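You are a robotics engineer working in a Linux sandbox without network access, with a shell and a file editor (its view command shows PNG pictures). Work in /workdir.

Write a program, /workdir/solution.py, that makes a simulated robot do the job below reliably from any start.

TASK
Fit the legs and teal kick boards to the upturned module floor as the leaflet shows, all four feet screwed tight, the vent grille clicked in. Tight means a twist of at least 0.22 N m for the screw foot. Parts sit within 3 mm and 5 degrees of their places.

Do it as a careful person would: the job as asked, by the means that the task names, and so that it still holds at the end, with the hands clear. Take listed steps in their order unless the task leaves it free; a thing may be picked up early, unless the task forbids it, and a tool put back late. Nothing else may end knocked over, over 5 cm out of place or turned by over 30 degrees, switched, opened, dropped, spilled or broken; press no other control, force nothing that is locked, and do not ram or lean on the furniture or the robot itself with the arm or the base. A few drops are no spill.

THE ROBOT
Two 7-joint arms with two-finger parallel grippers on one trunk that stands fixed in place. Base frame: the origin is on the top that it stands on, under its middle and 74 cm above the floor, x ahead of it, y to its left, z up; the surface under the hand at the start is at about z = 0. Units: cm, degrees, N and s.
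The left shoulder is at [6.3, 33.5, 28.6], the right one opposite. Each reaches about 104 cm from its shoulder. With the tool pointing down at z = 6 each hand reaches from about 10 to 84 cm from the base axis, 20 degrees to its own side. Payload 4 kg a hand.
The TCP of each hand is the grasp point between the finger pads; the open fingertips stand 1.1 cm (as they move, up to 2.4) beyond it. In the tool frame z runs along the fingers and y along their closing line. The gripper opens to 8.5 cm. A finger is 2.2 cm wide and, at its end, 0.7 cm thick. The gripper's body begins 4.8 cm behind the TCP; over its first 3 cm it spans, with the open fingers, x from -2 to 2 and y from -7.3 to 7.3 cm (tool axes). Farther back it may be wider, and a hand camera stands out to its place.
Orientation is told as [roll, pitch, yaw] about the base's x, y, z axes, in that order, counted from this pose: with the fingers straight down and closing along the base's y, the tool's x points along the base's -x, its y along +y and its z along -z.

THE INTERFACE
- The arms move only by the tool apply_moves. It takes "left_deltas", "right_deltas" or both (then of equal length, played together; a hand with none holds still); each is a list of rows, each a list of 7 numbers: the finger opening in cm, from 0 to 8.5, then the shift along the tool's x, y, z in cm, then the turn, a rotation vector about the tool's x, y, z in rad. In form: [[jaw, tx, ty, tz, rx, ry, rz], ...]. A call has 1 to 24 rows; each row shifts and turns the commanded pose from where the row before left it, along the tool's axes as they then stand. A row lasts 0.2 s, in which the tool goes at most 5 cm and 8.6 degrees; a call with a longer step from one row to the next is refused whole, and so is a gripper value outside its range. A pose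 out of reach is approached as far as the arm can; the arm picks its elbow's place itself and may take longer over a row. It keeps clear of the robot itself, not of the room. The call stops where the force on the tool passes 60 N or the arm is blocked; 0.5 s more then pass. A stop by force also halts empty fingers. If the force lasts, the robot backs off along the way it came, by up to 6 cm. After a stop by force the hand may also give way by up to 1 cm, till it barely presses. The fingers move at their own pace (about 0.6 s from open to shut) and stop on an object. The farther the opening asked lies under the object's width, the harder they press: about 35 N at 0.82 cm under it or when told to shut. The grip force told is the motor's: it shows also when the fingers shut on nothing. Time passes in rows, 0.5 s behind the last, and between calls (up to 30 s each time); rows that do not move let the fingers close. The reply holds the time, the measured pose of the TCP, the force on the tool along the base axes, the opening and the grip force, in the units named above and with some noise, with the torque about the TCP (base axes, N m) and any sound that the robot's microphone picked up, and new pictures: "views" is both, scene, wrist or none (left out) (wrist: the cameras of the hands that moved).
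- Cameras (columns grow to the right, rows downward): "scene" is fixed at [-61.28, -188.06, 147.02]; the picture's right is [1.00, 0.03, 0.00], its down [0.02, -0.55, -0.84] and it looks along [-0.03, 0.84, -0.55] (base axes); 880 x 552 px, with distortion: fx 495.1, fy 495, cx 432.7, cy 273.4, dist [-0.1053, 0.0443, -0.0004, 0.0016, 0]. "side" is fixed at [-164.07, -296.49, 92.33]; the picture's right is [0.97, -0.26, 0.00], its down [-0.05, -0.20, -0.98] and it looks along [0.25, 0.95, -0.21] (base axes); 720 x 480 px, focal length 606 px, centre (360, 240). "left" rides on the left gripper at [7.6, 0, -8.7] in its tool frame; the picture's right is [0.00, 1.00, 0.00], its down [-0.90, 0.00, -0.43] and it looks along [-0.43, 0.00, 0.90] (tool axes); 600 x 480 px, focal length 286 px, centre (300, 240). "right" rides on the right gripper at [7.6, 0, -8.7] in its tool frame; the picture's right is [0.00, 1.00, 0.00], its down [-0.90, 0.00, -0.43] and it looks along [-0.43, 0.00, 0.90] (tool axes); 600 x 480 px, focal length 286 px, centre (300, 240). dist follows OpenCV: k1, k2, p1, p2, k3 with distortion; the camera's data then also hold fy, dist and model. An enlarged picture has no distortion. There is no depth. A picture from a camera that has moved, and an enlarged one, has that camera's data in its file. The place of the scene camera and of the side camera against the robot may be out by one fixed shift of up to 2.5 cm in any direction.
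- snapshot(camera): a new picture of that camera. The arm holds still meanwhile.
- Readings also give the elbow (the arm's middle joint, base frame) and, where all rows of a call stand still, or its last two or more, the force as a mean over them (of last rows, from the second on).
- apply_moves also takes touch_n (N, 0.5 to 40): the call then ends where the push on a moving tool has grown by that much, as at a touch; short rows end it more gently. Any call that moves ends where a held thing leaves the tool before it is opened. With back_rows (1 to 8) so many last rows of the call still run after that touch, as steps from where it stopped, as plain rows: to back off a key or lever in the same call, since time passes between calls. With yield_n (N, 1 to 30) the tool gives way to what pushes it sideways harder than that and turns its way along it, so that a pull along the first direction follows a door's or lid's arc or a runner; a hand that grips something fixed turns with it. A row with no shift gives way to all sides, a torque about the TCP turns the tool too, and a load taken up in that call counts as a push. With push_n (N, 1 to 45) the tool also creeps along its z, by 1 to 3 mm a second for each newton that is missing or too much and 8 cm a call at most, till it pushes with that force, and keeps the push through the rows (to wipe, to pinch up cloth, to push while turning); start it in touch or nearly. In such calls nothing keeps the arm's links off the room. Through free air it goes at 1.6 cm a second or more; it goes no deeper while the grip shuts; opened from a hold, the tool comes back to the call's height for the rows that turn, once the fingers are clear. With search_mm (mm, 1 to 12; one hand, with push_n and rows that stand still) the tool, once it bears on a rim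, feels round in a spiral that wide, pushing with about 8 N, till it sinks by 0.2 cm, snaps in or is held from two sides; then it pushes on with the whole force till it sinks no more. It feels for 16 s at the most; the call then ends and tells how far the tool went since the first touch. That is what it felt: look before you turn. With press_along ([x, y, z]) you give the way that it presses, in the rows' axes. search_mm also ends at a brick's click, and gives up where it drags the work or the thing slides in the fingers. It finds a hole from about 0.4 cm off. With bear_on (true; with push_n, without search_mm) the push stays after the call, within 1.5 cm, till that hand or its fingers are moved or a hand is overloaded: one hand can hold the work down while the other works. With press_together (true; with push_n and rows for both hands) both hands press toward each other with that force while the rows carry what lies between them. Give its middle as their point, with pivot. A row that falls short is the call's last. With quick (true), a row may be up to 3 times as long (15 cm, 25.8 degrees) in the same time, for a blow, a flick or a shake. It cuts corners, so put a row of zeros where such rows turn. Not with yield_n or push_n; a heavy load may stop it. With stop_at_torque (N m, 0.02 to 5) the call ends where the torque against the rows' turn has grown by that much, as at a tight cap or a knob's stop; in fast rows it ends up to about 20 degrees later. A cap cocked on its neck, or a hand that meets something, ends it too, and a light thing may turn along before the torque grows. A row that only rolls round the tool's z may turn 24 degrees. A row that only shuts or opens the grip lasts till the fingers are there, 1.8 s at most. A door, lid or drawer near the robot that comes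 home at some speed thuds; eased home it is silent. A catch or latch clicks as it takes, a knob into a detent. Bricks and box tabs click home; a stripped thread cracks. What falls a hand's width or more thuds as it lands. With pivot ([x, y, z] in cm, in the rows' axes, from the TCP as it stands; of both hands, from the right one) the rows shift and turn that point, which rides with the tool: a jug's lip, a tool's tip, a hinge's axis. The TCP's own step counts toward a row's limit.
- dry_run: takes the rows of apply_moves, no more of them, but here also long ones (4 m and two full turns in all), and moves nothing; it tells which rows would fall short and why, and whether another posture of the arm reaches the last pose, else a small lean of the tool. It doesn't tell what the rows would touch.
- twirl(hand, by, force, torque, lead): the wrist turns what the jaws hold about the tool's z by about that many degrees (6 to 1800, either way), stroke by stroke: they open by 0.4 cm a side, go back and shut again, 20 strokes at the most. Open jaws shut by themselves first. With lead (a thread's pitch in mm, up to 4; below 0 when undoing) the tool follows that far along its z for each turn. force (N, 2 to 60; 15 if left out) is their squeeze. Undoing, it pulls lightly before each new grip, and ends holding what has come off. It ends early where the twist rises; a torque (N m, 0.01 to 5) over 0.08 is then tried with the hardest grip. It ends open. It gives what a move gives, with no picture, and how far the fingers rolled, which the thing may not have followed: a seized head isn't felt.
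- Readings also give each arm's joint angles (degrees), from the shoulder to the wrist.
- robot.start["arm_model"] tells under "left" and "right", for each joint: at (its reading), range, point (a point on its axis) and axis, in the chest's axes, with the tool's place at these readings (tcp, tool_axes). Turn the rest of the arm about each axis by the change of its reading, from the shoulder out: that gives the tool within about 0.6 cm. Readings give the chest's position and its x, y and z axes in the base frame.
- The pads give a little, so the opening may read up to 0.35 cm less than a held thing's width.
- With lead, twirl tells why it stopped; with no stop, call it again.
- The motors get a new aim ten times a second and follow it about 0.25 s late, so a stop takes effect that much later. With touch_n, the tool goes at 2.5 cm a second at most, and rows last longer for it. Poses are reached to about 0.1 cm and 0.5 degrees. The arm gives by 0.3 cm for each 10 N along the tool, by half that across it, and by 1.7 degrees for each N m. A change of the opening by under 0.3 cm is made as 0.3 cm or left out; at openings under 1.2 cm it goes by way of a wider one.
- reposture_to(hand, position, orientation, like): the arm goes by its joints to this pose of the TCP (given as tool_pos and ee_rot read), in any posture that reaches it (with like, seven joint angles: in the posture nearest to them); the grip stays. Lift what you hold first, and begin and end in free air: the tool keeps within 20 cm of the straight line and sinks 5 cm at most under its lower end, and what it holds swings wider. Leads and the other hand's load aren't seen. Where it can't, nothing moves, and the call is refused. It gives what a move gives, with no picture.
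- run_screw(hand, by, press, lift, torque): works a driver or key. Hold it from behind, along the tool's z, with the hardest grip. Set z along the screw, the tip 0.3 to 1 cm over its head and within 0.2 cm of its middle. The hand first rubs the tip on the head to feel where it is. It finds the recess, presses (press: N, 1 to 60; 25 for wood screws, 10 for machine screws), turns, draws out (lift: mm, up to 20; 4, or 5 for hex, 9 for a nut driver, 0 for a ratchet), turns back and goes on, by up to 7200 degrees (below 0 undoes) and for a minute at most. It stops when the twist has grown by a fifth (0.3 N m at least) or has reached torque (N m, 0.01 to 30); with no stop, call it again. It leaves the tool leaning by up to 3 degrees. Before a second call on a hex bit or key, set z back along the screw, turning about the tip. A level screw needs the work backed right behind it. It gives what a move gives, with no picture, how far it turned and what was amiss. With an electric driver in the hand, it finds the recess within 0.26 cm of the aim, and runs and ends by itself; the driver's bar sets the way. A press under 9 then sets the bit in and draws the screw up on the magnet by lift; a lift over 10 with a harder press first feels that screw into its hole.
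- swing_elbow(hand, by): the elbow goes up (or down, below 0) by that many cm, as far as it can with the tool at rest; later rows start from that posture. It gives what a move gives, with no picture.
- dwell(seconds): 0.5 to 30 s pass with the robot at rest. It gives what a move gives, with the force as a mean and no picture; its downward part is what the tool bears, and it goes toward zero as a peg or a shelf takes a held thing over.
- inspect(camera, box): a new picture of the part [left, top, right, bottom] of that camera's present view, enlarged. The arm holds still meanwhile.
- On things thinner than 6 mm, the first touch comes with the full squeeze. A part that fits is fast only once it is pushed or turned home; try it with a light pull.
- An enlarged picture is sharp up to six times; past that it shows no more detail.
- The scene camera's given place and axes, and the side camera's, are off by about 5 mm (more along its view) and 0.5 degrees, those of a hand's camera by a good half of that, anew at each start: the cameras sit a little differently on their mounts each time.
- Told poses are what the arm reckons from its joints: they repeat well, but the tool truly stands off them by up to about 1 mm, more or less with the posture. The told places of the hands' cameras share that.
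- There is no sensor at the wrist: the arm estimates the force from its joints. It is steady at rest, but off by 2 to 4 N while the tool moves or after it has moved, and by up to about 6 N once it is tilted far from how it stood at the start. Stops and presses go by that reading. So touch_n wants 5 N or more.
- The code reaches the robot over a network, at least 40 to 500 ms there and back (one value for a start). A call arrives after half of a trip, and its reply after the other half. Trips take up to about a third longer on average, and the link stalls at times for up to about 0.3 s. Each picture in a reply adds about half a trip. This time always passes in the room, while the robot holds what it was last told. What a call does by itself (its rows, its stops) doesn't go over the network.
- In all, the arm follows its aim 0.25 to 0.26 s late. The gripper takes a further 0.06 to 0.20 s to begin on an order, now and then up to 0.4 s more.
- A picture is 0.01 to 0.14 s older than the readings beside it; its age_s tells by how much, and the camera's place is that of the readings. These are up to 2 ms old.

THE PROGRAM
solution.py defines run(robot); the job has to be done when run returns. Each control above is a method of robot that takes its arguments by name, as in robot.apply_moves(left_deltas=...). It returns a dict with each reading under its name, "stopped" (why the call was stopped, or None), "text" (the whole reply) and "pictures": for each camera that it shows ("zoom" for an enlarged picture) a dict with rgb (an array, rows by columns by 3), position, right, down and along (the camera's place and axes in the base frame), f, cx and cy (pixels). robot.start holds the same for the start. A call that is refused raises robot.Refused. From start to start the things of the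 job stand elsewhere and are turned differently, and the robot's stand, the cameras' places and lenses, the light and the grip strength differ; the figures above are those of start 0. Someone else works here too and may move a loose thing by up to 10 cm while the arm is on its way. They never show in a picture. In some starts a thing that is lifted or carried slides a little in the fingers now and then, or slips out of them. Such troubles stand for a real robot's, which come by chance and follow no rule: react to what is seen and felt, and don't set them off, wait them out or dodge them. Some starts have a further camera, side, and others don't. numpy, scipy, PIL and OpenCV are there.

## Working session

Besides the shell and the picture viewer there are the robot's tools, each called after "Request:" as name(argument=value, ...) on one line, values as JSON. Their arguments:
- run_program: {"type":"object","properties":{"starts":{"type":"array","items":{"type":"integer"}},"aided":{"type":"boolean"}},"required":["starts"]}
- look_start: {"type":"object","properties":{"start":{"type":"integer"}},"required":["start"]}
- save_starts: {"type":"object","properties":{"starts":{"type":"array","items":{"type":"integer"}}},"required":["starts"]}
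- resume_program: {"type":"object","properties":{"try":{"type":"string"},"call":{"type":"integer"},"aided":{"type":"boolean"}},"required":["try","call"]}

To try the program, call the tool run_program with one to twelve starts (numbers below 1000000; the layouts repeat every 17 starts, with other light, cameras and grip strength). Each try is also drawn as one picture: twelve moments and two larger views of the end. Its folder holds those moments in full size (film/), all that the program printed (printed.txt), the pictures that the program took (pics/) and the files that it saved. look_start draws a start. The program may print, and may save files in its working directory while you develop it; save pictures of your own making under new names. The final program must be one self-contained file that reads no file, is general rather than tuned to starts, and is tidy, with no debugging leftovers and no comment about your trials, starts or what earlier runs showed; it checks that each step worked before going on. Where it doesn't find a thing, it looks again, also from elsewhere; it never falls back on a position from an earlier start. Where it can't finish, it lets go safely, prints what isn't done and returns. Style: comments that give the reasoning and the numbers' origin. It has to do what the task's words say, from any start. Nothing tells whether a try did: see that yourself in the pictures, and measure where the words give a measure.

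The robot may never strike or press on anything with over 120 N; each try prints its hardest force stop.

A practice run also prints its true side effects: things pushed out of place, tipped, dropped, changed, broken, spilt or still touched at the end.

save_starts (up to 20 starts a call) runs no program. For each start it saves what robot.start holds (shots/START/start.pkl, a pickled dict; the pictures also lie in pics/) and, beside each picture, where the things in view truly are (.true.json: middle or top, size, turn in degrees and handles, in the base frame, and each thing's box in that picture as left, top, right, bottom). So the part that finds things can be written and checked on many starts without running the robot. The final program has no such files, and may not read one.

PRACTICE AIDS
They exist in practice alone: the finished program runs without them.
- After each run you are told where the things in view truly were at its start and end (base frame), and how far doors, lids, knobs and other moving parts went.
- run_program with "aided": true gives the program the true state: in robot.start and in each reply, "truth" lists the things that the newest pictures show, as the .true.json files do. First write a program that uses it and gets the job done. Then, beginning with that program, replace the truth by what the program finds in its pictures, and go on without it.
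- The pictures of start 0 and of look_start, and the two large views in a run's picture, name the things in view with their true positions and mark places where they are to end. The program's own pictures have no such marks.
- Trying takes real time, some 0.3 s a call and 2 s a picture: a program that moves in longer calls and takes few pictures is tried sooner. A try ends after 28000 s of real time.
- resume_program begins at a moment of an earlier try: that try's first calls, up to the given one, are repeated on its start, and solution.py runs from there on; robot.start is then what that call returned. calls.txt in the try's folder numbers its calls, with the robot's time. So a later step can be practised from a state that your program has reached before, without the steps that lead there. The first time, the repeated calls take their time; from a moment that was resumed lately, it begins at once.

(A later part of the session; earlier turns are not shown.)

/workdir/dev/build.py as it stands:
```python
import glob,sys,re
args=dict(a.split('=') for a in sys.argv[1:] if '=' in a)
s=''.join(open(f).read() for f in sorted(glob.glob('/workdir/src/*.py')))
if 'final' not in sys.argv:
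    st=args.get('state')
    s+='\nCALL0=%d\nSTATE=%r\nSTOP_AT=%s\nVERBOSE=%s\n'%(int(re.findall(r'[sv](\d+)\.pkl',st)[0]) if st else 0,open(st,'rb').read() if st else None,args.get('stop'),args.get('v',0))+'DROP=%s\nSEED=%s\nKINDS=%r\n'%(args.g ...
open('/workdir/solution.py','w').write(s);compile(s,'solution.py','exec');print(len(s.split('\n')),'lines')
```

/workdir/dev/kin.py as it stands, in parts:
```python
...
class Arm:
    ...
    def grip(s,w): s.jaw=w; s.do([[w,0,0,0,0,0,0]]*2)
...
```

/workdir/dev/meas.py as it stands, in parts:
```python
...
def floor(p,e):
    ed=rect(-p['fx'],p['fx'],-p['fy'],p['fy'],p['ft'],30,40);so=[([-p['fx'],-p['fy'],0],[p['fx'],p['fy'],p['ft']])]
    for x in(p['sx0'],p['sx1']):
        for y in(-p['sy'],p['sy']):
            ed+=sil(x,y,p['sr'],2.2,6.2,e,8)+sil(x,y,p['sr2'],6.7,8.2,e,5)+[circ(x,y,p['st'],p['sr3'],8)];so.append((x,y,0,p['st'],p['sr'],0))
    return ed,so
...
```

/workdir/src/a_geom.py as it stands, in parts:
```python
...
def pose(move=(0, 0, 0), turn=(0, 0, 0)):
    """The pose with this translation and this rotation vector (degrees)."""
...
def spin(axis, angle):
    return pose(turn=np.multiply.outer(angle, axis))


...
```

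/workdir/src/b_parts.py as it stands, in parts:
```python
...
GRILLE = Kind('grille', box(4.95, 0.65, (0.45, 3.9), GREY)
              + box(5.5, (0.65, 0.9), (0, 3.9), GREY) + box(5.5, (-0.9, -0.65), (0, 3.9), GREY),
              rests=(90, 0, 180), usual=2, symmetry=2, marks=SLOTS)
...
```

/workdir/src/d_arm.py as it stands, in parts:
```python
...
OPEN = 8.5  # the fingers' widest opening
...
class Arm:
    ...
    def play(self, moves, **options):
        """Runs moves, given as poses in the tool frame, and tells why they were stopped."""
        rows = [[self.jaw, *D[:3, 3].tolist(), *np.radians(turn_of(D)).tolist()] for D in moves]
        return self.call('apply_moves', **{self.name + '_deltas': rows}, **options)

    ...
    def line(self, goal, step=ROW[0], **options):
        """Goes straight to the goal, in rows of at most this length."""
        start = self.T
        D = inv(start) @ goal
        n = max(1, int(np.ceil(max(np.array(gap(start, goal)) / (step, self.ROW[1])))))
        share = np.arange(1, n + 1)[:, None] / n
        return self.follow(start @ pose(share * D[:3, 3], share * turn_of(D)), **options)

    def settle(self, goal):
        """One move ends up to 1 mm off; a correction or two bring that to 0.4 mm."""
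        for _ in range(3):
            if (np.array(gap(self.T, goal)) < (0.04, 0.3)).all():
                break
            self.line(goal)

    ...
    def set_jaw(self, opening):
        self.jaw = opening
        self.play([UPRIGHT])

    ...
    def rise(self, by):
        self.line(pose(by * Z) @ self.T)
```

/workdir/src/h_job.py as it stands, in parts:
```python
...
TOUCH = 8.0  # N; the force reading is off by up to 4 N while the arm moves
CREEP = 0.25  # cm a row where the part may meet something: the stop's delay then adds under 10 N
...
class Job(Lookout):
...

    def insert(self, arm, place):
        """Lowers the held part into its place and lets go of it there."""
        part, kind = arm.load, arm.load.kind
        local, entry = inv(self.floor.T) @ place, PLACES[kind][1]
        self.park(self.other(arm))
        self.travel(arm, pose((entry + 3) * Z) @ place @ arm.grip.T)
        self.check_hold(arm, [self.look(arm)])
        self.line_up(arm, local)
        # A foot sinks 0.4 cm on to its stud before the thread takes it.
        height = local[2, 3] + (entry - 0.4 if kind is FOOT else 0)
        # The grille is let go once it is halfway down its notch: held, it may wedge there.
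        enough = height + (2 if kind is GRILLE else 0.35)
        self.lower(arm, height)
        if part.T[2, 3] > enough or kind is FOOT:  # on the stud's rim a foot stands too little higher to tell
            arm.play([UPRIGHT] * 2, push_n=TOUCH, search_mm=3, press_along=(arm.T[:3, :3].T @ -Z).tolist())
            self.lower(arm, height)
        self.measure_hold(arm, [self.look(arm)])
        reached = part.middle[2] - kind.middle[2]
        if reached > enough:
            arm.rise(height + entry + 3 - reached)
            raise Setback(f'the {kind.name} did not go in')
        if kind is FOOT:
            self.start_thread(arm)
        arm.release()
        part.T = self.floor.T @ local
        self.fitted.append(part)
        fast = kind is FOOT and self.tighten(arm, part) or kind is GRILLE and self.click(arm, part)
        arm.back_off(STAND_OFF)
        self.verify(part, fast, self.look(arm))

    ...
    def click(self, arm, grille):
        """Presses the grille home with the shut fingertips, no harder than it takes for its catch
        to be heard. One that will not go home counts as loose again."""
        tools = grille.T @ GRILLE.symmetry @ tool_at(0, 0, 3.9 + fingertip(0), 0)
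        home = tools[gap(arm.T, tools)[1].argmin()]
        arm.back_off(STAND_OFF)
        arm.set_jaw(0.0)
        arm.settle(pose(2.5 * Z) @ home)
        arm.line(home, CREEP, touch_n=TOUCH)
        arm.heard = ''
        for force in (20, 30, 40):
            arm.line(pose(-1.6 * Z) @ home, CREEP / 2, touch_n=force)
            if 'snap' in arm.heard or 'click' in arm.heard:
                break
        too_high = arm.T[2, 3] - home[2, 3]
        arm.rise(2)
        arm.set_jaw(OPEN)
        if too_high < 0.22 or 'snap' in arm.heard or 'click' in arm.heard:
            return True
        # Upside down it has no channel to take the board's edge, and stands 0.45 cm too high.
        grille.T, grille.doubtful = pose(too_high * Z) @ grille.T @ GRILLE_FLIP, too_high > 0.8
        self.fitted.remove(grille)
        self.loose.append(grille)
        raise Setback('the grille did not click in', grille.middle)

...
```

```bash
cd /workdir; cat src/f_cell.py; cat dev/gr.py
```

```text
# ------------------------------------------------------------------------ moving about

TABLE = box((-15, 80), 150, (-4, 0))
POLE = tube(0, 0, (0, 100), 3.0) + tube(0, 0, (0, 4), 6.0)
# The jig, in the floor's frame: corner blocks, and the two rails of the board rack.
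JIG = (join(box((8 * x, 12 * x), (12 * y, 16 * y), (0, 1.5)) for x, y in grid((-1, 1), (-1, 1)))
       + join(box((x - 0.9, x + 0.9), (17, 42), (0, 1.25)) for x in (-0.5, 4.5)))
# The bench, in the floor's frame; a wall stands behind it and a shelf rack beyond its left end.
BENCH = box((-39, 41), 65, (-0.1, 0))
ROOM = box((41, 60), 150, (0, 150)) + box((-7, 60), (64, 120), (0, 120))
STAND_OFF = 6.0  # from where the hand comes straight in to a grip


def tool_at(x, y, z, yaw, lean=0.0):
    """A tool pose that points down. The camera looks toward the heading yaw; a lean swings
    the fingers that way too, which lifts the camera's side."""
    return pose((x, y, z), yaw * Z) @ DOWN @ spin(Y, -lean)


def drawn_back(T):
    """The tool at T and on its straight way there."""
    return T @ pose(np.outer([0, 0.5, 1], -STAND_OFF * Z))


@lru_cache(None)
def probe(opening):
    """Points on the hand, dense on the fingers and sparser on the body."""
    solids = gripper(round(opening, 1))
    return np.vstack([solids[:12].skin(1.2), solids[12:].skin(3.0)])


def clearances(points, obstacles):
    """How near the points come to each solid, up to 4 cm."""
    points = points.reshape(-1, 3)
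    room = obstacles.distance(points[::12]).min(axis=1)
    near = room < 8
    room[near] = obstacles[near].distance(points).min(axis=1)
    return np.minimum(room, 4)


class Cell:
    """The two arms and what is known to stand about them."""

    def __init__(self, robot):
        readings = dict(robot.start)
        self.left, self.right = self.arms = [Arm(robot, name, readings) for name in ('left', 'right')]
        self.floor = self.leaflet = None
        self.loose, self.fitted = [], []
        self.failed = []  # part, arm and grip of the picks that came to nothing
        self.chance = np.random.default_rng(0)

    def other(self, arm):
        return self.right if arm is self.left else self.left

    def parts(self):
        return [part for part in (*self.loose, *self.fitted, self.left.load, self.right.load) if part]

    def screens(self, *leave_out):
        """The solids of all known things but these."""
        return [part.solids for part in (self.floor, self.leaflet, *self.parts()) if part and part not in leave_out]

    def missing(self):
        known = [part.kind for part in self.parts()]
        return [kind for kind, count in KIT.items() if known.count(kind) < count]

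    def obstacles(self, arm, leave_out=None, alone=False):
        """All that the arm must not touch; the bench and the floor's panel come first. Where a
        size is known only roughly, or the robot would refuse to come nearer, the solid is grown."""
        solids = TABLE
        if self.floor:
            solids += self.floor.solids + (JIG + ROOM).moved(self.floor.T)
        solids += POLE.grown(1.5) + join(a.limbs()[:1] for a in self.arms).grown(1.0)
        # Until the leaflet is found, the whole back of the bench is taken to be as high as it.
        solids += self.leaflet.solids.grown(1.0) if self.leaflet else box((48, 80), 150, (0, 27))
        if not alone:
            solids += self.other(arm).body().grown(1.5)
        return join([solids] + [part.solids for part in self.parts() if part not in (leave_out, arm.load)])

    def room(self, arm, poses, obstacles, opening, carried=()):
        """The clearance that hand, forearm and carried points keep from each solid over these poses."""
        points = np.vstack([probe(round(opening, 1)), np.reshape(carried, (-1, 3))])
        forearm = apply(arm.frames(arm.joints(poses))[0], np.outer(np.linspace(0, arm.fore, 7), Z))
        return np.minimum(clearances(apply(poses, points), obstacles),
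                          obstacles.distance(forearm.reshape(-1, 3)).min(axis=1) - 5)

    def route(self, arm, goal):
        """A free path to the goal, or None. Ways grow from both ends till they meet: first
        straight up over the work, then with the arm folded, then through postures drawn at random."""
        if np.isinf(arm.strain(goal)):
            return None
        obstacles, opening = self.obstacles(arm), max(arm.width, arm.jaw)
        carried = apply(arm.grip.hold, arm.load.kind.skin) if arm.load else ()
        ends, start, end = np.array([arm.T, goal]), arm.posture(), arm.joints(goal)
        lifts = np.array([[pose(max(0, height - T[2, 3]) * Z) @ T for T in ends] for height in (17, 21, 26, 33)])
        # The arm cuts corners, so it keeps 2 cm off; less only from what stands close to an end.
        at_ends, over_ends = (self.room(arm, poses, obstacles, opening, carried) - 0.25
                              for poses in (ends, lifts.reshape(-1, 4, 4)))
        wanted = np.minimum(at_ends, np.clip(over_ends, 0.8, 2))

        def free(a, b):
            path = arm.sweep(a, b, 0.5)
            return all((self.room(arm, path[i:i + 6], obstacles, opening, carried) > wanted).all()
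                       for i in range(0, len(path), 6))

        def grow(ways, q):
            if np.isfinite(arm.strain(arm.frames(q)[1])):
                for way in sorted(ways, key=lambda way: norm(way[-1] - q))[:2]:
                    if free(way[-1], q):
                        ways.append(way + [q])
                        return ways[-1]

        def joined(out, back):
            stops = out + back[::-1]
            stops = [q for q, after in zip(stops, stops[1:]) if norm(after - q) > 1] or [start]
            return np.concatenate(list(map(arm.sweep, stops, stops[1:] + [end])))

        outward, backward = [[start]], [[end]]
        folded = [np.r_[q[0], -20, 130, 0, 70, q[5]] for q in (start, end)]
        for pair in (*arm.joints(lifts), folded):
            for ways, q in zip((outward, backward), pair):
                if 1 < np.abs(q - ways[-1][-1]).max() < 90:
                    grow(ways, q)
            if free(outward[-1][-1], backward[-1][-1]):
                return joined(outward[-1], backward[-1])
        for spread in np.linspace(8, 35, 200):
            q = start + (end - start) * self.chance.random() + spread * self.chance.normal(size=6)
            out, back = grow(outward, q), grow(backward, q)
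            if out and back:
                return joined(out, back)

    def travel(self, arm, goal):
        # An arm that is badly wound up would swing its elbow out: it first goes where it can unwind.
        heading, *_, roll = arm.posture()
        _, detour = arm.frames(np.array([np.clip(heading, -45, 45), 0, 100, 0, 80, roll]))
        for stop in (detour, goal) if arm.winding > 70 else (goal,):
            path = self.route(arm, stop)
            if path is not None:
                stopped = arm.follow(path)
                if stopped or (np.array(gap(arm.T, stop)) > (0.6, 2.5)).any():
                    raise Setback(f'the {arm.name} hand did not get there ({stopped or "out of reach"})')
                arm.unwind()
        if path is None:
            raise Setback(f'no free way for the {arm.name} hand')

    def parking(self, arm):
        """A pose aside, 48 cm from the floor's middle on the arm's own side."""
        goal = tool_at(28, self.floor.T[1, 3] + 48 * np.sign(arm.shoulder[1]), 32, 0)
        return goal @ spin(Z, np.clip(arm.posture()[5], -90, 90) - arm.joints(goal)[5])

    def park(self, arm):
        if gap(arm.T, self.parking(arm))[0] > 3:
            self.travel(arm, self.parking(arm))

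    # Choosing among poses and grips. Costs add up; an infinite one means that it can't be done.

    def workspace(self, arm, leave_out=None):
        """The obstacles once the other arm is parked."""
        other = self.other(arm)
        return self.obstacles(arm, leave_out, alone=True) + other.body(self.parking(other)).grown(2.5)

    def easiest(self, arm, places, grip, obstacles, rise):
        """Of these poses of a part, the one at which this grip is easiest to take or let go,
        with its cost. The open hand needs room along its axis, the shut one upward."""
        tools = places @ grip.T
        strain = np.maximum(arm.strain(tools), np.maximum(arm.strain(tools @ pose(-STAND_OFF * Z)),
                                                          arm.strain(pose(rise * Z) @ tools)))
        strain += (arm.joints(tools)[:, 5] / 400) ** 2
        strain[tools[:, 2, 2] > -0.45] = np.inf  # any flatter, and the wrist meets the bench
        least, best = np.inf, None
        for i in np.argsort(strain):
            if strain[i] >= least - 0.1:
                break
            room = np.minimum(self.room(arm, drawn_back(tools[i]), obstacles, grip.opening),
                              self.room(arm, pose(np.outer([0, 0.5, 1], rise * Z)) @ tools[i], obstacles, grip.width))
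            # The bench and the panel are known to a millimetre, so nearness to them costs nothing.
            cost = strain[i] + 2 * (np.maximum(0, 1.2 - room[2:]) ** 2).sum()
            if room.min() > 0.12 and cost < least:
                least, best = cost, places[i]
        return least, best

    def vacant(self, part):
        """The places that still want a part like this, and that no other lies over."""
        kind, loose = part.kind, join([POLE] + [other.solids for other in self.loose if other is not part])
        places = [self.floor.T @ place for place in PLACES[kind][0]]
        return [T for T in places if not any(other.kind is kind and gap(other.T, T)[0] < 2 for other in self.fitted)
                and all(loose.distance(apply(pose(z * Z) @ T, kind.skin)).min() > 0 for z in (0, PLACES[kind][1] / 2))]

    def seating(self, arm, part, grip):
        """The cost of fitting a part with this grip, and its pose there. A foot must be held
        square, since it is turned in the same grip."""
        kind, places = part.kind, [T @ part.kind.symmetry for T in self.vacant(part)]
        if not places or kind is FOOT and grip.T[2, 2] > -np.cos(np.radians(9)):
            return np.inf, None
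        return self.easiest(arm, np.concatenate(places), grip, self.workspace(arm, part), PLACES[kind][1] + 3)

    def passing(self, giver, part, give):
        """The cost of passing a part to the other hand so that this can fit it; the part's
        pose as the hands meet, and the taker's grip. The arms agree to 2 mm; before the part
        is taken, more room is asked between the hands, since the grip will be a little off."""
        taker, best = self.other(giver), (np.inf, None, None)
        obstacles = self.obstacles(giver, part, alone=True)
        # On a round part the two pairs of fingers stand crosswise.
        rolls = spin(Z, np.array([90, -90] if part.kind.round else [0]))
        takes = [Grip(roll @ grip.T, grip.width, grip.cost) for grip in GRIPS[part.kind] if grip.T[2, 2] < -0.7 for roll in rolls]
        for take in sorted(takes, key=lambda grip: grip.cost):
            if take.cost >= best[0]:
                break
            room = min(clearances(apply(poses, probe(opening)), gripper(b.width).moved(b.T)).min()
                       for a, b in ((take, give), (give, take))
                       for poses, opening in ((drawn_back(a.T), a.opening), (a.T, a.width)))
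            cost = take.cost + 2 * max(0, 1.2 - room) ** 2
            if room < (0.3 if giver.load is part else 0.55) or cost >= best[0]:
                continue
            cost += self.seating(taker, part, take)[0]
            hands = (giver, give), (taker, take)
            strain = sum(np.maximum(arm.strain(MEETINGS @ grip.T), arm.strain(MEETINGS @ grip.T @ pose(-STAND_OFF * Z)))
                         + (arm.joints(MEETINGS @ grip.T)[:, 3:] / 250) ** 2 @ np.ones(3) for arm, grip in hands)
            strain += 0.05 * (MEETINGS[:, 2, 3] - 21)  # the lower, the less far it could fall
            for i in np.argsort(strain)[:40]:
                if cost + strain[i] >= best[0]:
                    break
                T = MEETINGS[i]
                if obstacles.distance(apply(T, part.kind.skin)).min() > 4 and all(
                        self.room(arm, drawn_back(T @ grip.T), obstacles + other.limbs(T @ others.T), grip.opening).min() > 3
                        for (arm, grip), (other, others) in (hands, hands[::-1])):
                    best = cost + strain[i], T, take
        return best

    def put_downs(self, arm, part, grip, upright=False):
        """Yields ways to set a part down in the open, as cost and pose, the usual rests first.
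        Failing these, it is let go 6 mm over the bench, and at last just as it hangs in the hand."""
        kind, obstacles = part.kind, self.workspace(arm, part)
        # Spots near the middle line are within both arms' reach.
        free, spots = grid((31, 35, 39, 43), steps(52, 4), [2]), []
        room = obstacles[1:].distance(free).min(axis=0) - kind.reach
        for spot in free[np.argsort(0.05 * np.abs(free[:, 1]) - np.minimum(room, 6))]:
            if len(spots) < 3 and all(norm(spot - other) > 11 for other in spots):
                spots.append(spot)
        rests = [UPRIGHT] if upright else [*kind.rests, kind.grounded(DOWN @ grip.hold, 0)]
        for (rank, rest), air, (x, y, _) in product(enumerate(rests), (0, 0.6), spots):
            rest = pose(air * Z - Part(kind, rest).middle * [1, 1, 0]) @ rest
            rolls = kind.symmetry[:None if kind.round else 1]
            found = [self.easiest(arm, pose((x, y, 0), yaw * Z) @ rest @ rolls, grip, obstacles, 8)
                     for yaw in range(0, 1 if kind.round and abs(rest[2, 2]) > 0.99 else 360, 30)]
            for cost, place in sorted(found, key=lambda way: way[0]):
                if place is not None and obstacles[2:].distance(apply(place, kind.skin)).min() > 0.8:
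                    yield cost + 3 * rank + 2 * air, place

    def standing(self, arm, part, grip):
        return next(self.put_downs(arm, part, grip, upright=True), (np.inf, None))

    def staging(self, arm, part, grip):
        return next(self.put_downs(arm, part, grip), (np.inf, None))

    def choose(self, parts, onwards):
        """Which of the parts to take, with the arm, its grip and the part's pose for it; or None.
        onwards are the ways to go on once it is in the hand, the best first."""
        picks = []
        for part, arm in product(parts, self.arms):
            kind, obstacles = part.kind, self.workspace(arm, part)
            # A part that lies on the module floor is in the way of the others, so it goes first.
            bias = 0.02 * abs(part.middle[1] - arm.shoulder[1]) + 5 * (support(self.floor, kind, part.middle) != FLOOR_TOP)
            for grip in GRIPS[kind]:
                cost, T = self.easiest(arm, part.T @ kind.symmetry[:None if kind.round else 1], grip, obstacles, 8)
                tried = sum(a is arm and (p is part) + (g is grip) for p, a, g in self.failed)
                picks.append((cost + grip.cost + bias + 0.7 * tried, part, arm, grip, T))
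        picks.sort(key=lambda pick: pick[0])
        least, best = np.inf, None
        for rank, onward in enumerate(onwards):
            for cost, part, arm, grip, T in picks:
                if cost + 4 * rank < least:
                    cost += 4 * rank + onward(arm, part, grip)[0]
                    if cost < least:
                        least, best = cost, (part, arm, grip, T)
        return best

    def dragging(self, parts):
        """How to drag one of these parts 8 cm toward the open: the arm, its pose as the fingertips
        touch the part's top, and the shift; or None. A little chance keeps it from repeating itself."""
        least, best = np.inf, None
        ways = np.linspace(0, 1, 5)[:, None] * apply(spin(Z, np.arange(0, 360, 15)), 8 * X[None])
        turns = np.array([tool_at(0, 0, 0, *turn) for turn in grid(range(0, 360, 30), (0, 20, 40))]) @ pose(-fingertip(0) * Z)
        for part, arm in product(parts, self.arms):
            obstacles, skin = self.workspace(arm, part), apply(part.T, part.kind.skin)
            body = skin[part.solids[part.solids.colour == part.kind.colour].distance(skin).min(axis=0) < 0.01]
            tops = [body[(body[:, 2] - 2 * norm((body - part.middle - along * part.T[:3, 0])[:, :2], axis=1)).argmax()]
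                    for along in steps(0.8 * part.kind.reach, 3.5)]
            tools = np.array([T for top in tops for T in pose(top) @ turns if gripper(0).distance(apply(inv(T), skin)).min() > -0.7])
            awkward = 2 * (1 + tools[:, 2, 2]) + 0.15 * norm(tools[:, :3, 3] - part.middle, axis=1)
            for way in ways:
                room = np.array([obstacles[1:].distance(skin + shift) for shift in way])
                overlap = np.maximum(0, -room).sum(axis=(1, 2))
                # One that stands upright is more likely hemmed in by a fallen one than the other way round.
                cost = (0.5 * (overlap.max() - overlap[0]) - room[-1].min(axis=0, initial=9).mean()
                        + 5 * (part.T[2, 2] > 0.99) + self.chance.uniform(0, 2))
                paths = pose(np.vstack([STAND_OFF * Z, way]))[:, None] @ tools
                costs = cost + awkward + arm.strain(paths).max(axis=0)
                for i in np.argsort(costs):
                    if costs[i] < least and self.room(arm, paths[:, i], obstacles, 0.0)[1:].min() > 0.4:
                        least, best = costs[i], (arm, tools[i], way[-1])
        return best

    def useful_place(self, arm):
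        """Where to set the held part down so that the next grip can go on with it, if there is such a place."""
        part, held = arm.load, arm.load.T
        places = [place for _, place in islice(self.put_downs(arm, part, arm.grip), 12)]
        if not places:
            raise Setback(f'there is no place to put the {part.kind.name}')
        for onward, part.T in product((self.seating, self.passing, self.standing), places):
            if self.choose([part], [onward]):
                break
        else:
            part.T = places[self.chance.integers(len(places))]
        place, part.T = part.T, held
        return place


# Where a part may be passed from hand to hand: before the robot's chest, turned any way.
MEETINGS = np.array([pose(spot) @ spin(Z, yaw) @ spin(Y, pitch) @ spin(Z, roll)
                     for spot in grid((32, 40), (-10, 10), (21, 27, 33))
                     for yaw, pitch, roll in grid(range(0, 360, 30), range(0, 181, 30), range(0, 360, 30))
                     if 0 < pitch < 180 or roll == 0])
import sys,re
_a=sys.argv[1:];sys.argv=['x'];__name__='x'
exec(open('/workdir/dev/ov.py').read())
for f in sorted(sum((glob.glob('/workdir/runs/%s*/log.txt'%r) for r in _a),[])):
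    run=f.split('/')[-2];L=open(f).read().split('\n');g=False
    for i,l in enumerate(L):
        if '=== fit_part' in l: g='grille' in l
        if g and ' check_floor ' in l and "'touch_n': 8" in L[i+1]+L[i+2] and 'in_place' not in L[i+1]:
            n=int(l.split()[0]);j,a,v=lv(run,n)
            if not a.load: continue
            j.measure_hold(a,[v]);j.check_floor(v);b=[p for p in j.fitted if p.kind is LONG][0];T=b.T
            m=fit([b],[v],(0,.25,0,0,0,1.5),b.T,j.screens(b));D=inv(T)@b.T
            nx=[x for x in L[i+1:i+4] if 'touch_n' in x][0]
            e=Edges(a.load,v,j.screens(a.load));xs=apply(inv(a.load.T),e.points)[:,0]
            print(run[:3],run[9:],n,a.name[0],'board dy %.2f yaw %.2f m %.2f'%(D[1,3],turn_of(D)[2],m),'grip',a.grip.T[:3,3],'lean %.0f'%np.degrees(np.arcsin(a.T[2,0])),'seen x %.1f %.1f'%(xs.min(),xs.max()),'STOP '+nx.split('} ')[1][:22] if 'stopped in row' in nx else 'ok')
```

```bash
cd /workdir; ls runs | tail -20; W=190 dev/lg.sh 036_start306 400 470 | head -90; cat dev/lg.sh; cat dev/sum.sh
```

```text
028_start205
029_start200
030_start204
031_start201
032_start204
033_start203
034_start203
035_start300
035_start301
035_start302
035_start303
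035_start304
035_start305
035_start306
035_start307
035_start308
035_start309
035_start310
035_start311
036_start306
402 0s === fit_part grille
403 1645s travel l [23.11 -3.96 14.33] [-65. 25. 108. 0. 47. 25.] [56. 26. -12. 108. 7. 47. 18.]
404 1646s hold m 0.89 d [-0.25 0.06 0.38] [0.09 -3.5 -0.18] at [23.11 -4.71 12.18]
408 1651s hold m 0.84 d [0. -0. -0.01] [0.02 0.08 0.02] at [23.07 -4.91 10.19]
408 1651s floor m 0.45 [0.01 0.03 0.23]
412 1658s . l 19 {'touch_n': 8.0} [23.16 -4.14 10.43] F [-0.1 0. 0.6] w 1.79 stopped in row 11 (left hand): the force on the tool changed by as much as was asked; the commanded pose now l 
413 1660s . l 11 {'touch_n': 8.0} [23.17 -4.16 10.37] F [0.4 0.1 1.3] w 1.79 stopped in row 3 (left hand): the force on the tool changed by as much as was asked; the commanded pose now li 
414 1665s . l 2 {'push_n': 8.0, 'search_mm': 3} [23.12 -3.92 9.19] F [0.5 0.9 1.] w 1.79 stopped in row 2 (left hand): it sank and bears again, or is held from two sides; the commanded pose 
415 1667s . l 7 {'touch_n': 8.0} [23.16 -3.99 9.01] F [-0.9 -0.1 0.9] w 1.79 stopped in row 4 (left hand): the force on the tool changed by as much as was asked; the commanded pose now li 
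416 1669s . l 6 {'touch_n': 8.0} [23.19 -3.97 8.96] F [0.2 0.4 1.5] w 1.79 stopped in row 4 (left hand): the force on the tool changed by as much as was asked; the commanded pose now li 
417 1670s hold m 0.71 d [0.04 -0.06 0.07] [-0.01 0.75 -0.48] at [23.19 -5.2 6.98]
418 1672s click left grille
424 1680s . l 10 {'touch_n': 8.0} [23.23 -4.92 12.05] F [-0.4 -1. 2.5] w 0.0 stopped in row 5 (left hand): the force on the tool changed by as much as was asked; the commanded pose now li 
425 1683s . l 24 {'touch_n': 20} [23.24 -4.93 12.04] F [-0.3 -1.8 2.6] w 0.0 stopped in row 9 (left hand): the force on the tool changed by as much as was asked; the commanded pose now li 
426 1686s . l 24 {'touch_n': 30} [23.28 -4.96 12.05] F [-0.8 0. 3.9] w 0.0 stopped in row 13 (left hand): the force on the tool changed by as much as was asked; the commanded pose now l 
427 1691s . l 24 {'touch_n': 40} [23.21 -4.88 12.01] F [-1. 1. 4.] w 0.0 stopped in row 16 (left hand): the force on the tool changed by as much as was asked; the commanded pose now l 
429 1694s PRINT Trying again: the grille did not click in.
430 1698s travel l [28. 43.05 32.] [24. -9. 112. 0. 77. 24.] [-2. -10. 19. 113. 3. 77. 19.]
431 1703s travel r [26.56 -2.44 23.45] [53. 23. 94. 4. 78. 15.] [36. 25. -24. 93. 4. 78. -24.]
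433 1710s travel r [19.18 -6.47 23.45] [76. -3. 126. -16. 49. -115.] [19. -2. -54. 125. 13. 48. 120.]
435 1717s travel r [28. -52.95 32.] [-42. -1. 105. 0. 76. -90.] [-35. -1. 7. 106. 0. 76. 90.]
436 1721s travel l [26.2 -7.88 23.45] [-61. 34. 75. -4. 86. -16.] [56. 34. -10. 75. 0. 86. -20.]
437 1722s recognise grille [23.1 -4.9 7.6] 3 (array([23.14, -5.41, 7.32]), array([0.36, 0.01, 0.93]))
437 1722s choose [23.14 -5.41 7.32] right grip [0. 0. 3.64] [0. 0. -1.] q [67. 35. 108. -10. 56. -16.]
438 1738s travel l [28. 43.05 32.] [25. -9. 112. -0. 76. -16.] [1. -10. 22. 113. 4. 76. -22.]
440 1744s travel r [23.11 -2.63 14.48] [68. 31. 101. -8. 68. -17.] [48. 35. -30. 100. 23. 72. 2.]
441 1745s confirm 0.91 [0.02 -0.04 -0.]
443 1750s . r 9 {'touch_n': 10.0} [23.21 -4.8 8.89] F [-4.9 -1.2 -2.] w 3.8 
446 1753s hold m 0.75 d [-0.24 -0.03 0.61] [0.23 4.17 0.1] at [23.16 -5.86 14.86]
447 1756s travel r [23.16 -4.53 14.84] [61. 19. 118. -3. 47. -27.] [35. 22. -33. 117. 19. 49. 10.]
448 1757s hold m 0.82 d [0.03 0. 0.03] [0.11 -2.01 -0.17] at [23.13 -4.89 12.51]
452 1762s hold m 0.89 d [0.01 -0.01 0.] [0.01 -1.34 -0.08] at [23.13 -4.98 10.25]
452 1762s floor m 0.59 [-0.01 -0.14 0.03]
456 1767s hold m 0.89 d [-0. 0.01 -0.] [0.01 -0.38 0.03] at [23.14 -5.05 10.3]
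456 1767s floor m 0.52 [0. 0.01 -0.08]
458 1772s . r 19 {'touch_n': 8.0} [23.15 -4.89 10.7] F [-1. -0.4 -1.8] w 1.79 stopped in row 9 (right hand): the force on the tool changed by as much as was asked; the commanded pose now l 
459 1775s . r 11 {'touch_n': 8.0} [23.12 -4.85 7.99] F [-3.1 0.2 -0.9] w 1.79 
460 1776s hold m 0.82 d [0.01 -0.01 -0.03] [0.07 -0.07 -0.06] at [23.11 -5.07 5.72]
461 1778s click right grille
467 1787s . r 10 {'touch_n': 8.0} [23.09 -4.99 10.09] F [-2.8 1.1 -0.1] w 0.0 stopped in row 10 (right hand): the force on the tool changed by as much as was asked; the commanded pose now 
468 1790s . r 14 {'touch_n': 20} [23.1 -4.95 10.01] F [-1.7 0.8 -1.1] w 0.0 stopped in row 9 (right hand): the force on the tool changed by as much as was asked; the commanded pose now l hea
#!/bin/bash
# lg.sh run from to [grep -v pattern]
awk -v a=$2 -v b=$3 '$1>=a && $1<=b' /workdir/runs/$1/log.txt | grep -v "update + \[\] - \[\]\|line_up\| insert\|  pick ${4:+\|$4}" | sed 's/ cpu [0-9.]*//; s/  */ /g; s/\[ /[/g; s/ \]/]/g; s/apply //; s/check_//; s/measure_//' | cut -c1-${W:-200}
#!/bin/bash
# one line per part: sum.sh run...
python - "$@" <<'P'
import sys,re,glob
for run in sys.argv[1:]:
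  for f in sorted(glob.glob('/workdir/runs/%s*/log.txt'%run)):
    print('==',f.split('/')[-2]);cur=[]
    def flush():
        out=[]
        for c in cur:
            if out and out[-1][0]==c: out[-1][1]+=1
            else: out.append([c,1])
        s=' '.join(c+('*%d'%n if n>1 else '') for c,n in out)
        if len(cur)>3: print(s[:330])
    for l in open(f):
        w=l.split()
        if len(w)<3: continue
        if w[2]=='===': flush();cur=['%s %s:'%(w[0],w[4])]
        elif w[2]=='INJECTED': cur.append('DROP')
        elif w[2]=='recognise': cur.append('R?' if ' None ' in l else 'R@'+w[0])
        elif w[2]=='choose' and w[3]!='None' and l.split('s ',1)[1].index('choose')<4: cur.append('pick')
        elif w[2] in('pass_over','set_down','insert'): cur.append(w[2][:3])
        elif w[2]=='PRINT' and 'Done' not in l: cur.append('['+re.sub(r'Trying again: |the |leg |short board |long board |foot |grille |\.','',' '.join(w[3:]))[:22]+']')
    flush()
P
```

```bash
cd /workdir; python dev/gr.py 035 2>&1 | tail -30; cat dev/hook.py
```

```text
035 300 389 l board dy -0.01 yaw -0.22 m 0.66 grip [ 0.83 -0.02  3.88] lean 1 seen x -5.5 5.5 ok
035 301 405 l board dy 0.00 yaw -0.02 m 0.89 grip [-1.36  0.03  3.93] lean -15 seen x -5.5 5.5 ok
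035 302 479 r board dy 0.04 yaw 0.45 m 0.77 grip [ 1.11 -0.02  4.52] lean -6 seen x -5.5 5.5 ok
035 303 445 l board dy -0.02 yaw 0.08 m 0.65 grip [ 0.75 -0.    3.67] lean 2 seen x -5.5 5.5 STOP [23.21 -4.25 10.19] F 
035 303 461 l board dy 0.01 yaw -0.11 m 0.62 grip [-0.35 -0.01  3.45] lean -8 seen x -5.5 5.5 STOP [23.26 -5.3  10.1 ] F 
035 303 477 l board dy -0.04 yaw 0.30 m 0.72 grip [-0.02 -0.01  2.88] lean -25 seen x -5.5 5.5 ok
035 304 390 l board dy -0.04 yaw 0.22 m 0.81 grip [ 0.59 -0.05  3.66] lean -1 seen x -5.5 5.5 STOP [ 23.1  -24.64  10.41]
035 304 410 l board dy -0.05 yaw 0.36 m 0.78 grip [ 0.41 -0.06  3.69] lean -5 seen x -5.5 5.5 ok
035 305 396 l board dy -0.01 yaw -0.07 m 0.91 grip [1.04 0.04 3.62] lean -1 seen x -5.5 5.5 ok
035 306 406 l board dy -0.04 yaw -0.32 m 0.68 grip [ 0.87 -0.03  4.03] lean 4 seen x -5.5 5.5 STOP [23.11 -4.14 10.47] F 
035 306 422 l board dy -0.01 yaw -0.20 m 0.64 grip [0.73 0.01 4.23] lean 2 seen x -5.5 5.5 STOP [23.19 -4.21  9.92] F 
035 306 462 r board dy -0.03 yaw -0.23 m 0.94 grip [ 0.4  -0.07  3.91] lean -14 seen x -5.5 5.5 ok
035 307 392 r board dy 0.01 yaw 0.04 m 0.72 grip [0.01 0.03 3.72] lean 1 seen x -5.5 5.5 ok
035 308 419 r board dy -0.08 yaw 0.17 m 0.74 grip [-1.1  -0.04  4.74] lean 9 seen x -5.5 5.5 STOP [23.16 23.88  9.83] F 
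035 309 385 l board dy -0.01 yaw 0.16 m 0.82 grip [-1.28  0.04  3.96] lean -15 seen x -5.5 5.5 ok
035 310 421 l board dy -0.14 yaw 0.30 m 0.52 grip [ 0.79 -0.04  3.77] lean 0 seen x -5.5 5.5 ok
035 311 412 l board dy 0.06 yaw -0.06 m 0.82 grip [-0.15  0.01  4.45] lean -1 seen x -5.5 5.5 ok


# ---- development hook (not part of the final program)
import pickle, time, traceback
np.set_printoptions(precision=2, suppress=True, linewidth=200)
_LOG = open('log.txt', 'a', buffering=1)
_S = dict(n=CALL0, job=None, t=0.0, truth={}, depth=0)
def log(*a): print('%d %.0fs' % (_S['n'], _S['t']), ' ' * _S['depth'], *a, file=_LOG)
_print = print
def print(*a, **k):
    if not k: log('PRINT', *a); _print('[%d]' % _S['n'], str(a[0]).replace('Trying again: ', '')[:90]) if _S.setdefault('np', []).append(1) or len(_S['np']) < (1 if DROP else 7) or 'Trying' not in a[0] else None
    else: _print(*a, **k)
def _p6(T): return np.r_[T[:3, 3], turn_of(T)]
_call = Arm.call
def _logged_call(self, method, **a):
    _S['n'] += 1
    try:
        r = _call(self, method, **a)
        if 'heard' in r['text'] and 'heard' not in r: log('KEYS', list(r))
    finally:
        r = self.readings; _S['t'] = r['time']
        for o in r.get('truth') or []: _S['truth'][o['name'], round(o['centre'][0]), round(o['centre'][1])] = o
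        opt = {k: v for k, v in a.items() if not k.endswith('deltas') and k not in ('views', 'hand', 'press_along')}
        extra = [l for l in r.get('text', '').split('\n') if not l.startswith(('left', 'right', 'time', 'chest', 'truth', 'stopped', 'picture'))]
        rows = a.get(self.name + '_deltas', [])
        if r.get('stopped') or opt or extra or VERBOSE:
            log('.', self.name[0], method[:5], len(rows), opt, self.reading('tool_pos'), 'F', self.reading('force'), 'w', self.width, (r.get('stopped') or '')[:110], ' | '.join(extra)[:260])
    return r
Arm.call = _logged_call
def _wrap(cls, name, show=None):
    f = getattr(cls, name)
    def g(self, *a, **k):
        if show is None: log(name, *[getattr(x, 'name', None) or getattr(getattr(x, 'kind', None), 'name', '') for x in a])
        _S['depth'] += 1
        t = time.process_time()
        pre = show and show(self, a, None, None)
        try: r = f(self, *a, **k)
        finally: _S['depth'] -= 1
        if show: log(name, *show(self, a, r, pre), 'cpu %.1f' % (time.process_time() - t))
        return r
    setattr(cls, name, g)
for _n in ('pick', 'pass_over', 'set_down', 'insert', 'line_up', 'tighten', 'turn_right_way_up', 'survey', 'useful_place', 'drag', 'click'): _wrap(Job, _n)
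_wrap(Job, 'measure_hold', lambda s, a, r, pre: a[0].grip.hold if pre is None else ('m %.2f' % r, 'd', a[0].grip.hold[:3, :3] @ (inv(pre) @ a[0].grip.hold)[:3, :3] @ a[0].load.kind.middle * 0 + apply(a[0].grip.hold, a[0].load.kind.middle[None])[0] - apply(pre, a[0].load.kind.middle[None])[0], turn_of(a[0].grip.hold @ inv(pre)), 'at', a[0].load.middle))
_wrap(Job, 'check_floor', lambda s, a, r, pre: s.floor.T if pre is None else ('m %.2f' % r, _p6(inv(pre) @ s.floor.T)[[0, 1, 5]]))
_wrap(Job, 'in_place', lambda s, a, r, pre: 1 if pre is None else (a[0].kind.name, r[0], r[1] and np.r_[r[1].middle - a[0].middle, gap(r[1].T, a[0].T)[1]]))
_wrap(Job, 'update', lambda s, a, r, pre: [list(s.loose)] if pre is None else ('+', [(p.kind.name, p.middle.round(1).tolist(), round(float(p.T[2, 2]), 1)) for p in s.loose if p not in pre[0]], '-', [(p.kind.name, p.middle.round(1).tolist()) for p in pre[0] if p not in s.loose]))
_wrap(Job, 'choose', lambda s, a, r, pre: 1 if pre is None else (None,) if r is None else (r[0].middle, r[1].name, 'grip', r[2].T[:3, 3], r[2].T[:3, 2], 'q', r[1].joints(r[3] @ r[2].T).round()))
_wrap(Job, 'dragging', lambda s, a, r, pre: 1 if pre is None else (None,) if r is None else (r[0].name, r[1][:3, 3], r[1][:3, 2], r[2]))
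_wrap(Job, 'travel', lambda s, a, r, pre: 1 if pre is None else (a[0].name[0], a[1][:3, 3], a[0].posture().round(), a[0].reading('joint angles').round()))
_rec = recognise
def recognise(kind, spot, floor, views, screens, chance):
    t = time.process_time(); p = _rec(kind, spot, floor, views, screens, chance)
    log('recognise', kind.name, spot.round(1), len(views), p and (p.middle.round(2), p.T[2, :3].round(2)), 'cpu %.1f' % (time.process_time() - t))
    pickle.dump(dict(kind=kind.name, spot=spot, T=p and p.T, views=_S['looks'][-len(views):]), open('r%04d.pkl' % _S['n'], 'wb'))
    return p
_like = likeness
def likeness(part, views, screens, *a):
    T = part.T; s = _like(part, views, screens, *a)
    if _S['job'] and part in _S['job'].loose: log('confirm %.2f' % s, part.middle - Part(part.kind, T).middle)
    return s
_KINDS = {k.name: k for k in (*KIT, FLOOR, LEAFLET)}
def _state(j):
    P = lambda p: p and (p.kind.name, p.T)
    return dict(floor=P(j.floor), leaflet=P(j.leaflet), loose=[P(p) for p in j.loose], fitted=[P(p) for p in j.fitted],
                arms=[(a.mount, a.warmth, a.jaw, P(a.load), a.grip and (a.grip.T, a.grip.width)) for a in j.arms],
                readings={k: v for k, v in j.left.readings.items() if k not in ('pictures', 'truth')})
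def _restore(j, d):
    P = lambda p: p and Part(_KINDS[p[0]], p[1])
    j.floor, j.leaflet, j.loose, j.fitted = P(d['floor']), P(d['leaflet']), [P(p) for p in d['loose']], [P(p) for p in d['fitted']]
    for a, (m, w, jaw, load, grip) in zip(j.arms, d['arms']): a.mount, a.warmth, a.jaw, a.load, a.grip = m, w, jaw, P(load), grip and Grip(*grip)
_look = Job.look
def _saved_look(self, arm):
    _S['job'] = self
    v = _look(self, arm); _S.setdefault('looks', []).append(_S['n'])
    pic = arm.readings['pictures'][arm.name]
    pickle.dump(dict(state=_state(self), hand=arm.name, pic={**pic, 'rgb': cv2.imencode('.jpg', np.asarray(pic['rgb']), [1, 95])[1]}, truth=arm.readings.get('truth')), open('v%04d.pkl' % _S['n'], 'wb'))
    return v
Job.look = _saved_look
_fit_part = Job.fit_part
def _checkpointed(self, kind):
    pickle.dump(_state(self), open('s%04d.pkl' % _S['n'], 'wb')); log('=== fit_part', kind.name)
    if STOP_AT is not None and len(self.fitted) >= STOP_AT: raise SystemExit
    return _fit_part(self, kind)
Job.fit_part = _checkpointed
_travel = Job.travel
def _dropping(self, arm, goal):
    rng = _S.setdefault('rng', np.random.default_rng(abs(int(1e4 * self.floor.T[0, 3])) + SEED)) if self.floor else None
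    key = len(self.fitted)
    if arm.load and DROP and key not in _S.setdefault('dropped', set()):
        _S['dropped'].add(key)
        path = self.route(arm, goal) if rng.random() < DROP and (not KINDS or arm.load.kind.name[:2] in KINDS) else None
        if path is not None:
            k = rng.integers(0, max(1, len(path) - 1)); lo = max(0, k - 12)
            if lo: arm.follow(path[:lo])
            poses = np.concatenate([arm.T[None], path[lo:k + 3]])
            rows = [[0.0 if i < k - lo else arm.grip.width + 1.2, *D[:3, 3].tolist(), *np.radians(turn_of(D)).tolist()] for i, D in enumerate(inv(poses[:-1]) @ poses[1:])]
            log('INJECTED DROP', arm.load.kind.name, (path[k] @ arm.grip.hold)[:3, 3])
            arm.call('apply_moves', **{arm.name + '_deltas': rows + [[rows[-1][0]] + [0] * 6]})
            arm.set_jaw(0.0); arm.set_jaw(0.0)
    return _travel(self, arm, goal)
Job.travel = _dropping
_run = run
def run(robot):
    try:
        if STATE:
            d = pickle.loads(STATE); d = d.get('state', d)
            robot.start = {**d['readings'], **robot.start, 'arm_model': d['readings']['arm_model'], 'chest position': d['readings']['chest position']}
            Job.survey = lambda self: _restore(self, d)
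            skip = [len(d['fitted'])]
            def fit_part(self, kind):
                if skip[0]: skip[0] -= 1
                else: _checkpointed(self, kind)
            Job.fit_part = fit_part
        _run(robot)
        log('END')
    except SystemExit: pass
    except Exception:
        log(traceback.format_exc()); _print('[%d]' % _S['n'], traceback.format_exc()[-120:])
```

```bash
cd /workdir; cp -r src src_old5; cat dev/ed.py; python - <<'P'
import sys; sys.path.insert(0,'dev')
s=open('src/h_job.py').read()
def sub(a,b):
    global s
    assert s.count(a)==1,a
    s=s.replace(a,b)
sub('''    def insert(self, arm, place):
''','''    def hook_in(self, arm, place):
        """Starts the grille into its notch, where it has under a millimetre of play. One end goes
        in first, tilted and 3 mm short. It slides up to the notch's side and 2 mm on, which takes
        up the board's own play; then the other end swings down, about that side's top corner."""
        corner = pose((4.95, 0, 1.05))
        first, *others = (place @ pose((along, 0, up)) @ corner @ spin(Y, tilt) @ inv(corner) @ arm.grip.T
                          for along, up, tilt in ((-0.3, 4.5, 8), (-0.3, 2.85, 8), (0.2, 2.85, 8), (0.2, 2.85, 0), (0, 2, 0)))
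        arm.settle(first)
        for T in others:
            arm.line(T, CREEP, touch_n=TOUCH + 4)

    def insert(self, arm, place):
''')
sub('''        # The grille is let go once it is halfway down its notch: held, it may wedge there.
        enough = height + (2 if kind is GRILLE else 0.35)
''','''        enough = height + (1 if kind is GRILLE else 0.35)  # the grille's catch holds it up
        if kind is GRILLE:
            self.hook_in(arm, self.floor.T @ local)
''')
sub('''        for force in (20, 30, 40):
            arm.line(pose(-1.6 * Z) @ home, CREEP / 2, touch_n=force)
            if 'snap' in arm.heard or 'click' in arm.heard:
                break
        too_high = arm.T[2, 3] - home[2, 3]
        arm.rise(2)
        arm.set_jaw(OPEN)
        if too_high < 0.22 or 'snap' in arm.heard or 'click' in arm.heard:
            return True
''','''        for force in (20, 30, 40):
            arm.line(pose(-1.6 * Z) @ home, CREEP / 2, touch_n=force)
            clicked, too_high = 'snap' in arm.heard or 'click' in arm.heard, arm.T[2, 3] - home[2, 3]
            if clicked or too_high > 0.8:  # so high it is cocked, and more force would only wedge it
                break
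        arm.rise(2)
        arm.set_jaw(OPEN)
        if clicked or too_high < 0.22:
            return True
''')
open('src/h_job.py','w').write(s)
P
python dev/build.py state=runs/035_start306/v0402.pkl
```

```text
def sub(f,a,b):
    s=open(f).read();assert s.count(a)==1,(f,a,s.count(a));open(f,'w').write(s.replace(a,b))
def between(f,a,b,new):
    s=open(f).read();i=s.index(a);k=s.index(b,i) if b else len(s);open(f,'w').write(s[:i]+new+s[k:])
1920 lines
```

Request:
resume_program(try="035_start306", call=402)

```text
start 306: the program ran to its end; ended at 1983 s after 171 calls; force stops 0; side effects: none; picture: runs/037_start306/film.png
truly, at the start (base frame, cm): plinth leg middle [14.7, -36.0, 2.8], turned 165.0 degrees; plinth leg middle [14.7, -45.3, 2.8], turned -38.0 degrees; plinth leg middle [57.4, -43.3, 2.8], turned -99.0 degrees; plinth leg middle [32.2, -26.2, 2.8], turned -107.0 degrees; short kick board middle [34.5, 18.0, 3.4], turned 0.0 degrees; short kick board middle [34.5, 27.0, 3.4], turned 0.0 degrees; long kick board middle [35.5, 35.8, 3.4], turned 0.0 degrees; screw foot middle [35.3, -37.6, 1.1], turned 139.0 degrees; screw foot middle [23.7, -40.9, 1.1], turned -39.0 degrees; screw foot middle [47.3, -10.5, 1.1], turned -102.0 degrees; vent grille middle [44.4, -33.1, 0.9], turned 115.0 degrees; plinth leaflet middle [61.9, -8.2, 13.3], turned -90.0 degrees; module floor middle [32.5, -5.0, 4.3], turned -90.0 degrees
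truly, at the end (base frame, cm): plinth leg middle [38.4, 4.4, 4.6], turned 90.0 degrees; plinth leg middle [26.6, -14.6, 4.6], turned 68.0 degrees; plinth leg middle [38.3, -14.6, 4.6], turned -53.0 degrees; plinth leg middle [26.7, 4.4, 4.6], turned -61.0 degrees; short kick board middle [32.5, 5.8, 4.7], turned 180.0 degrees; short kick board middle [32.5, -16.0, 4.7], turned 0.0 degrees; long kick board middle [25.5, -5.1, 4.7], turned -90.0 degrees; screw foot middle [26.7, -14.6, 8.4], turned -166.0 degrees; screw foot middle [38.3, 4.4, 8.4], turned -165.0 degrees; screw foot middle [26.7, 4.4, 8.4], turned 47.0 degrees; screw foot middle [38.3, -14.6, 8.4], turned 133.0 degrees; vent grille middle [23.2, -5.2, 5.7], turned 90.0 degrees
[430] the grille did not go in.
[453] the grille did not go in.
[483] the grille did not click in.
[526] the grille did not click in.
[573] Done: legs, kick boards, feet and grille are fitted.
```

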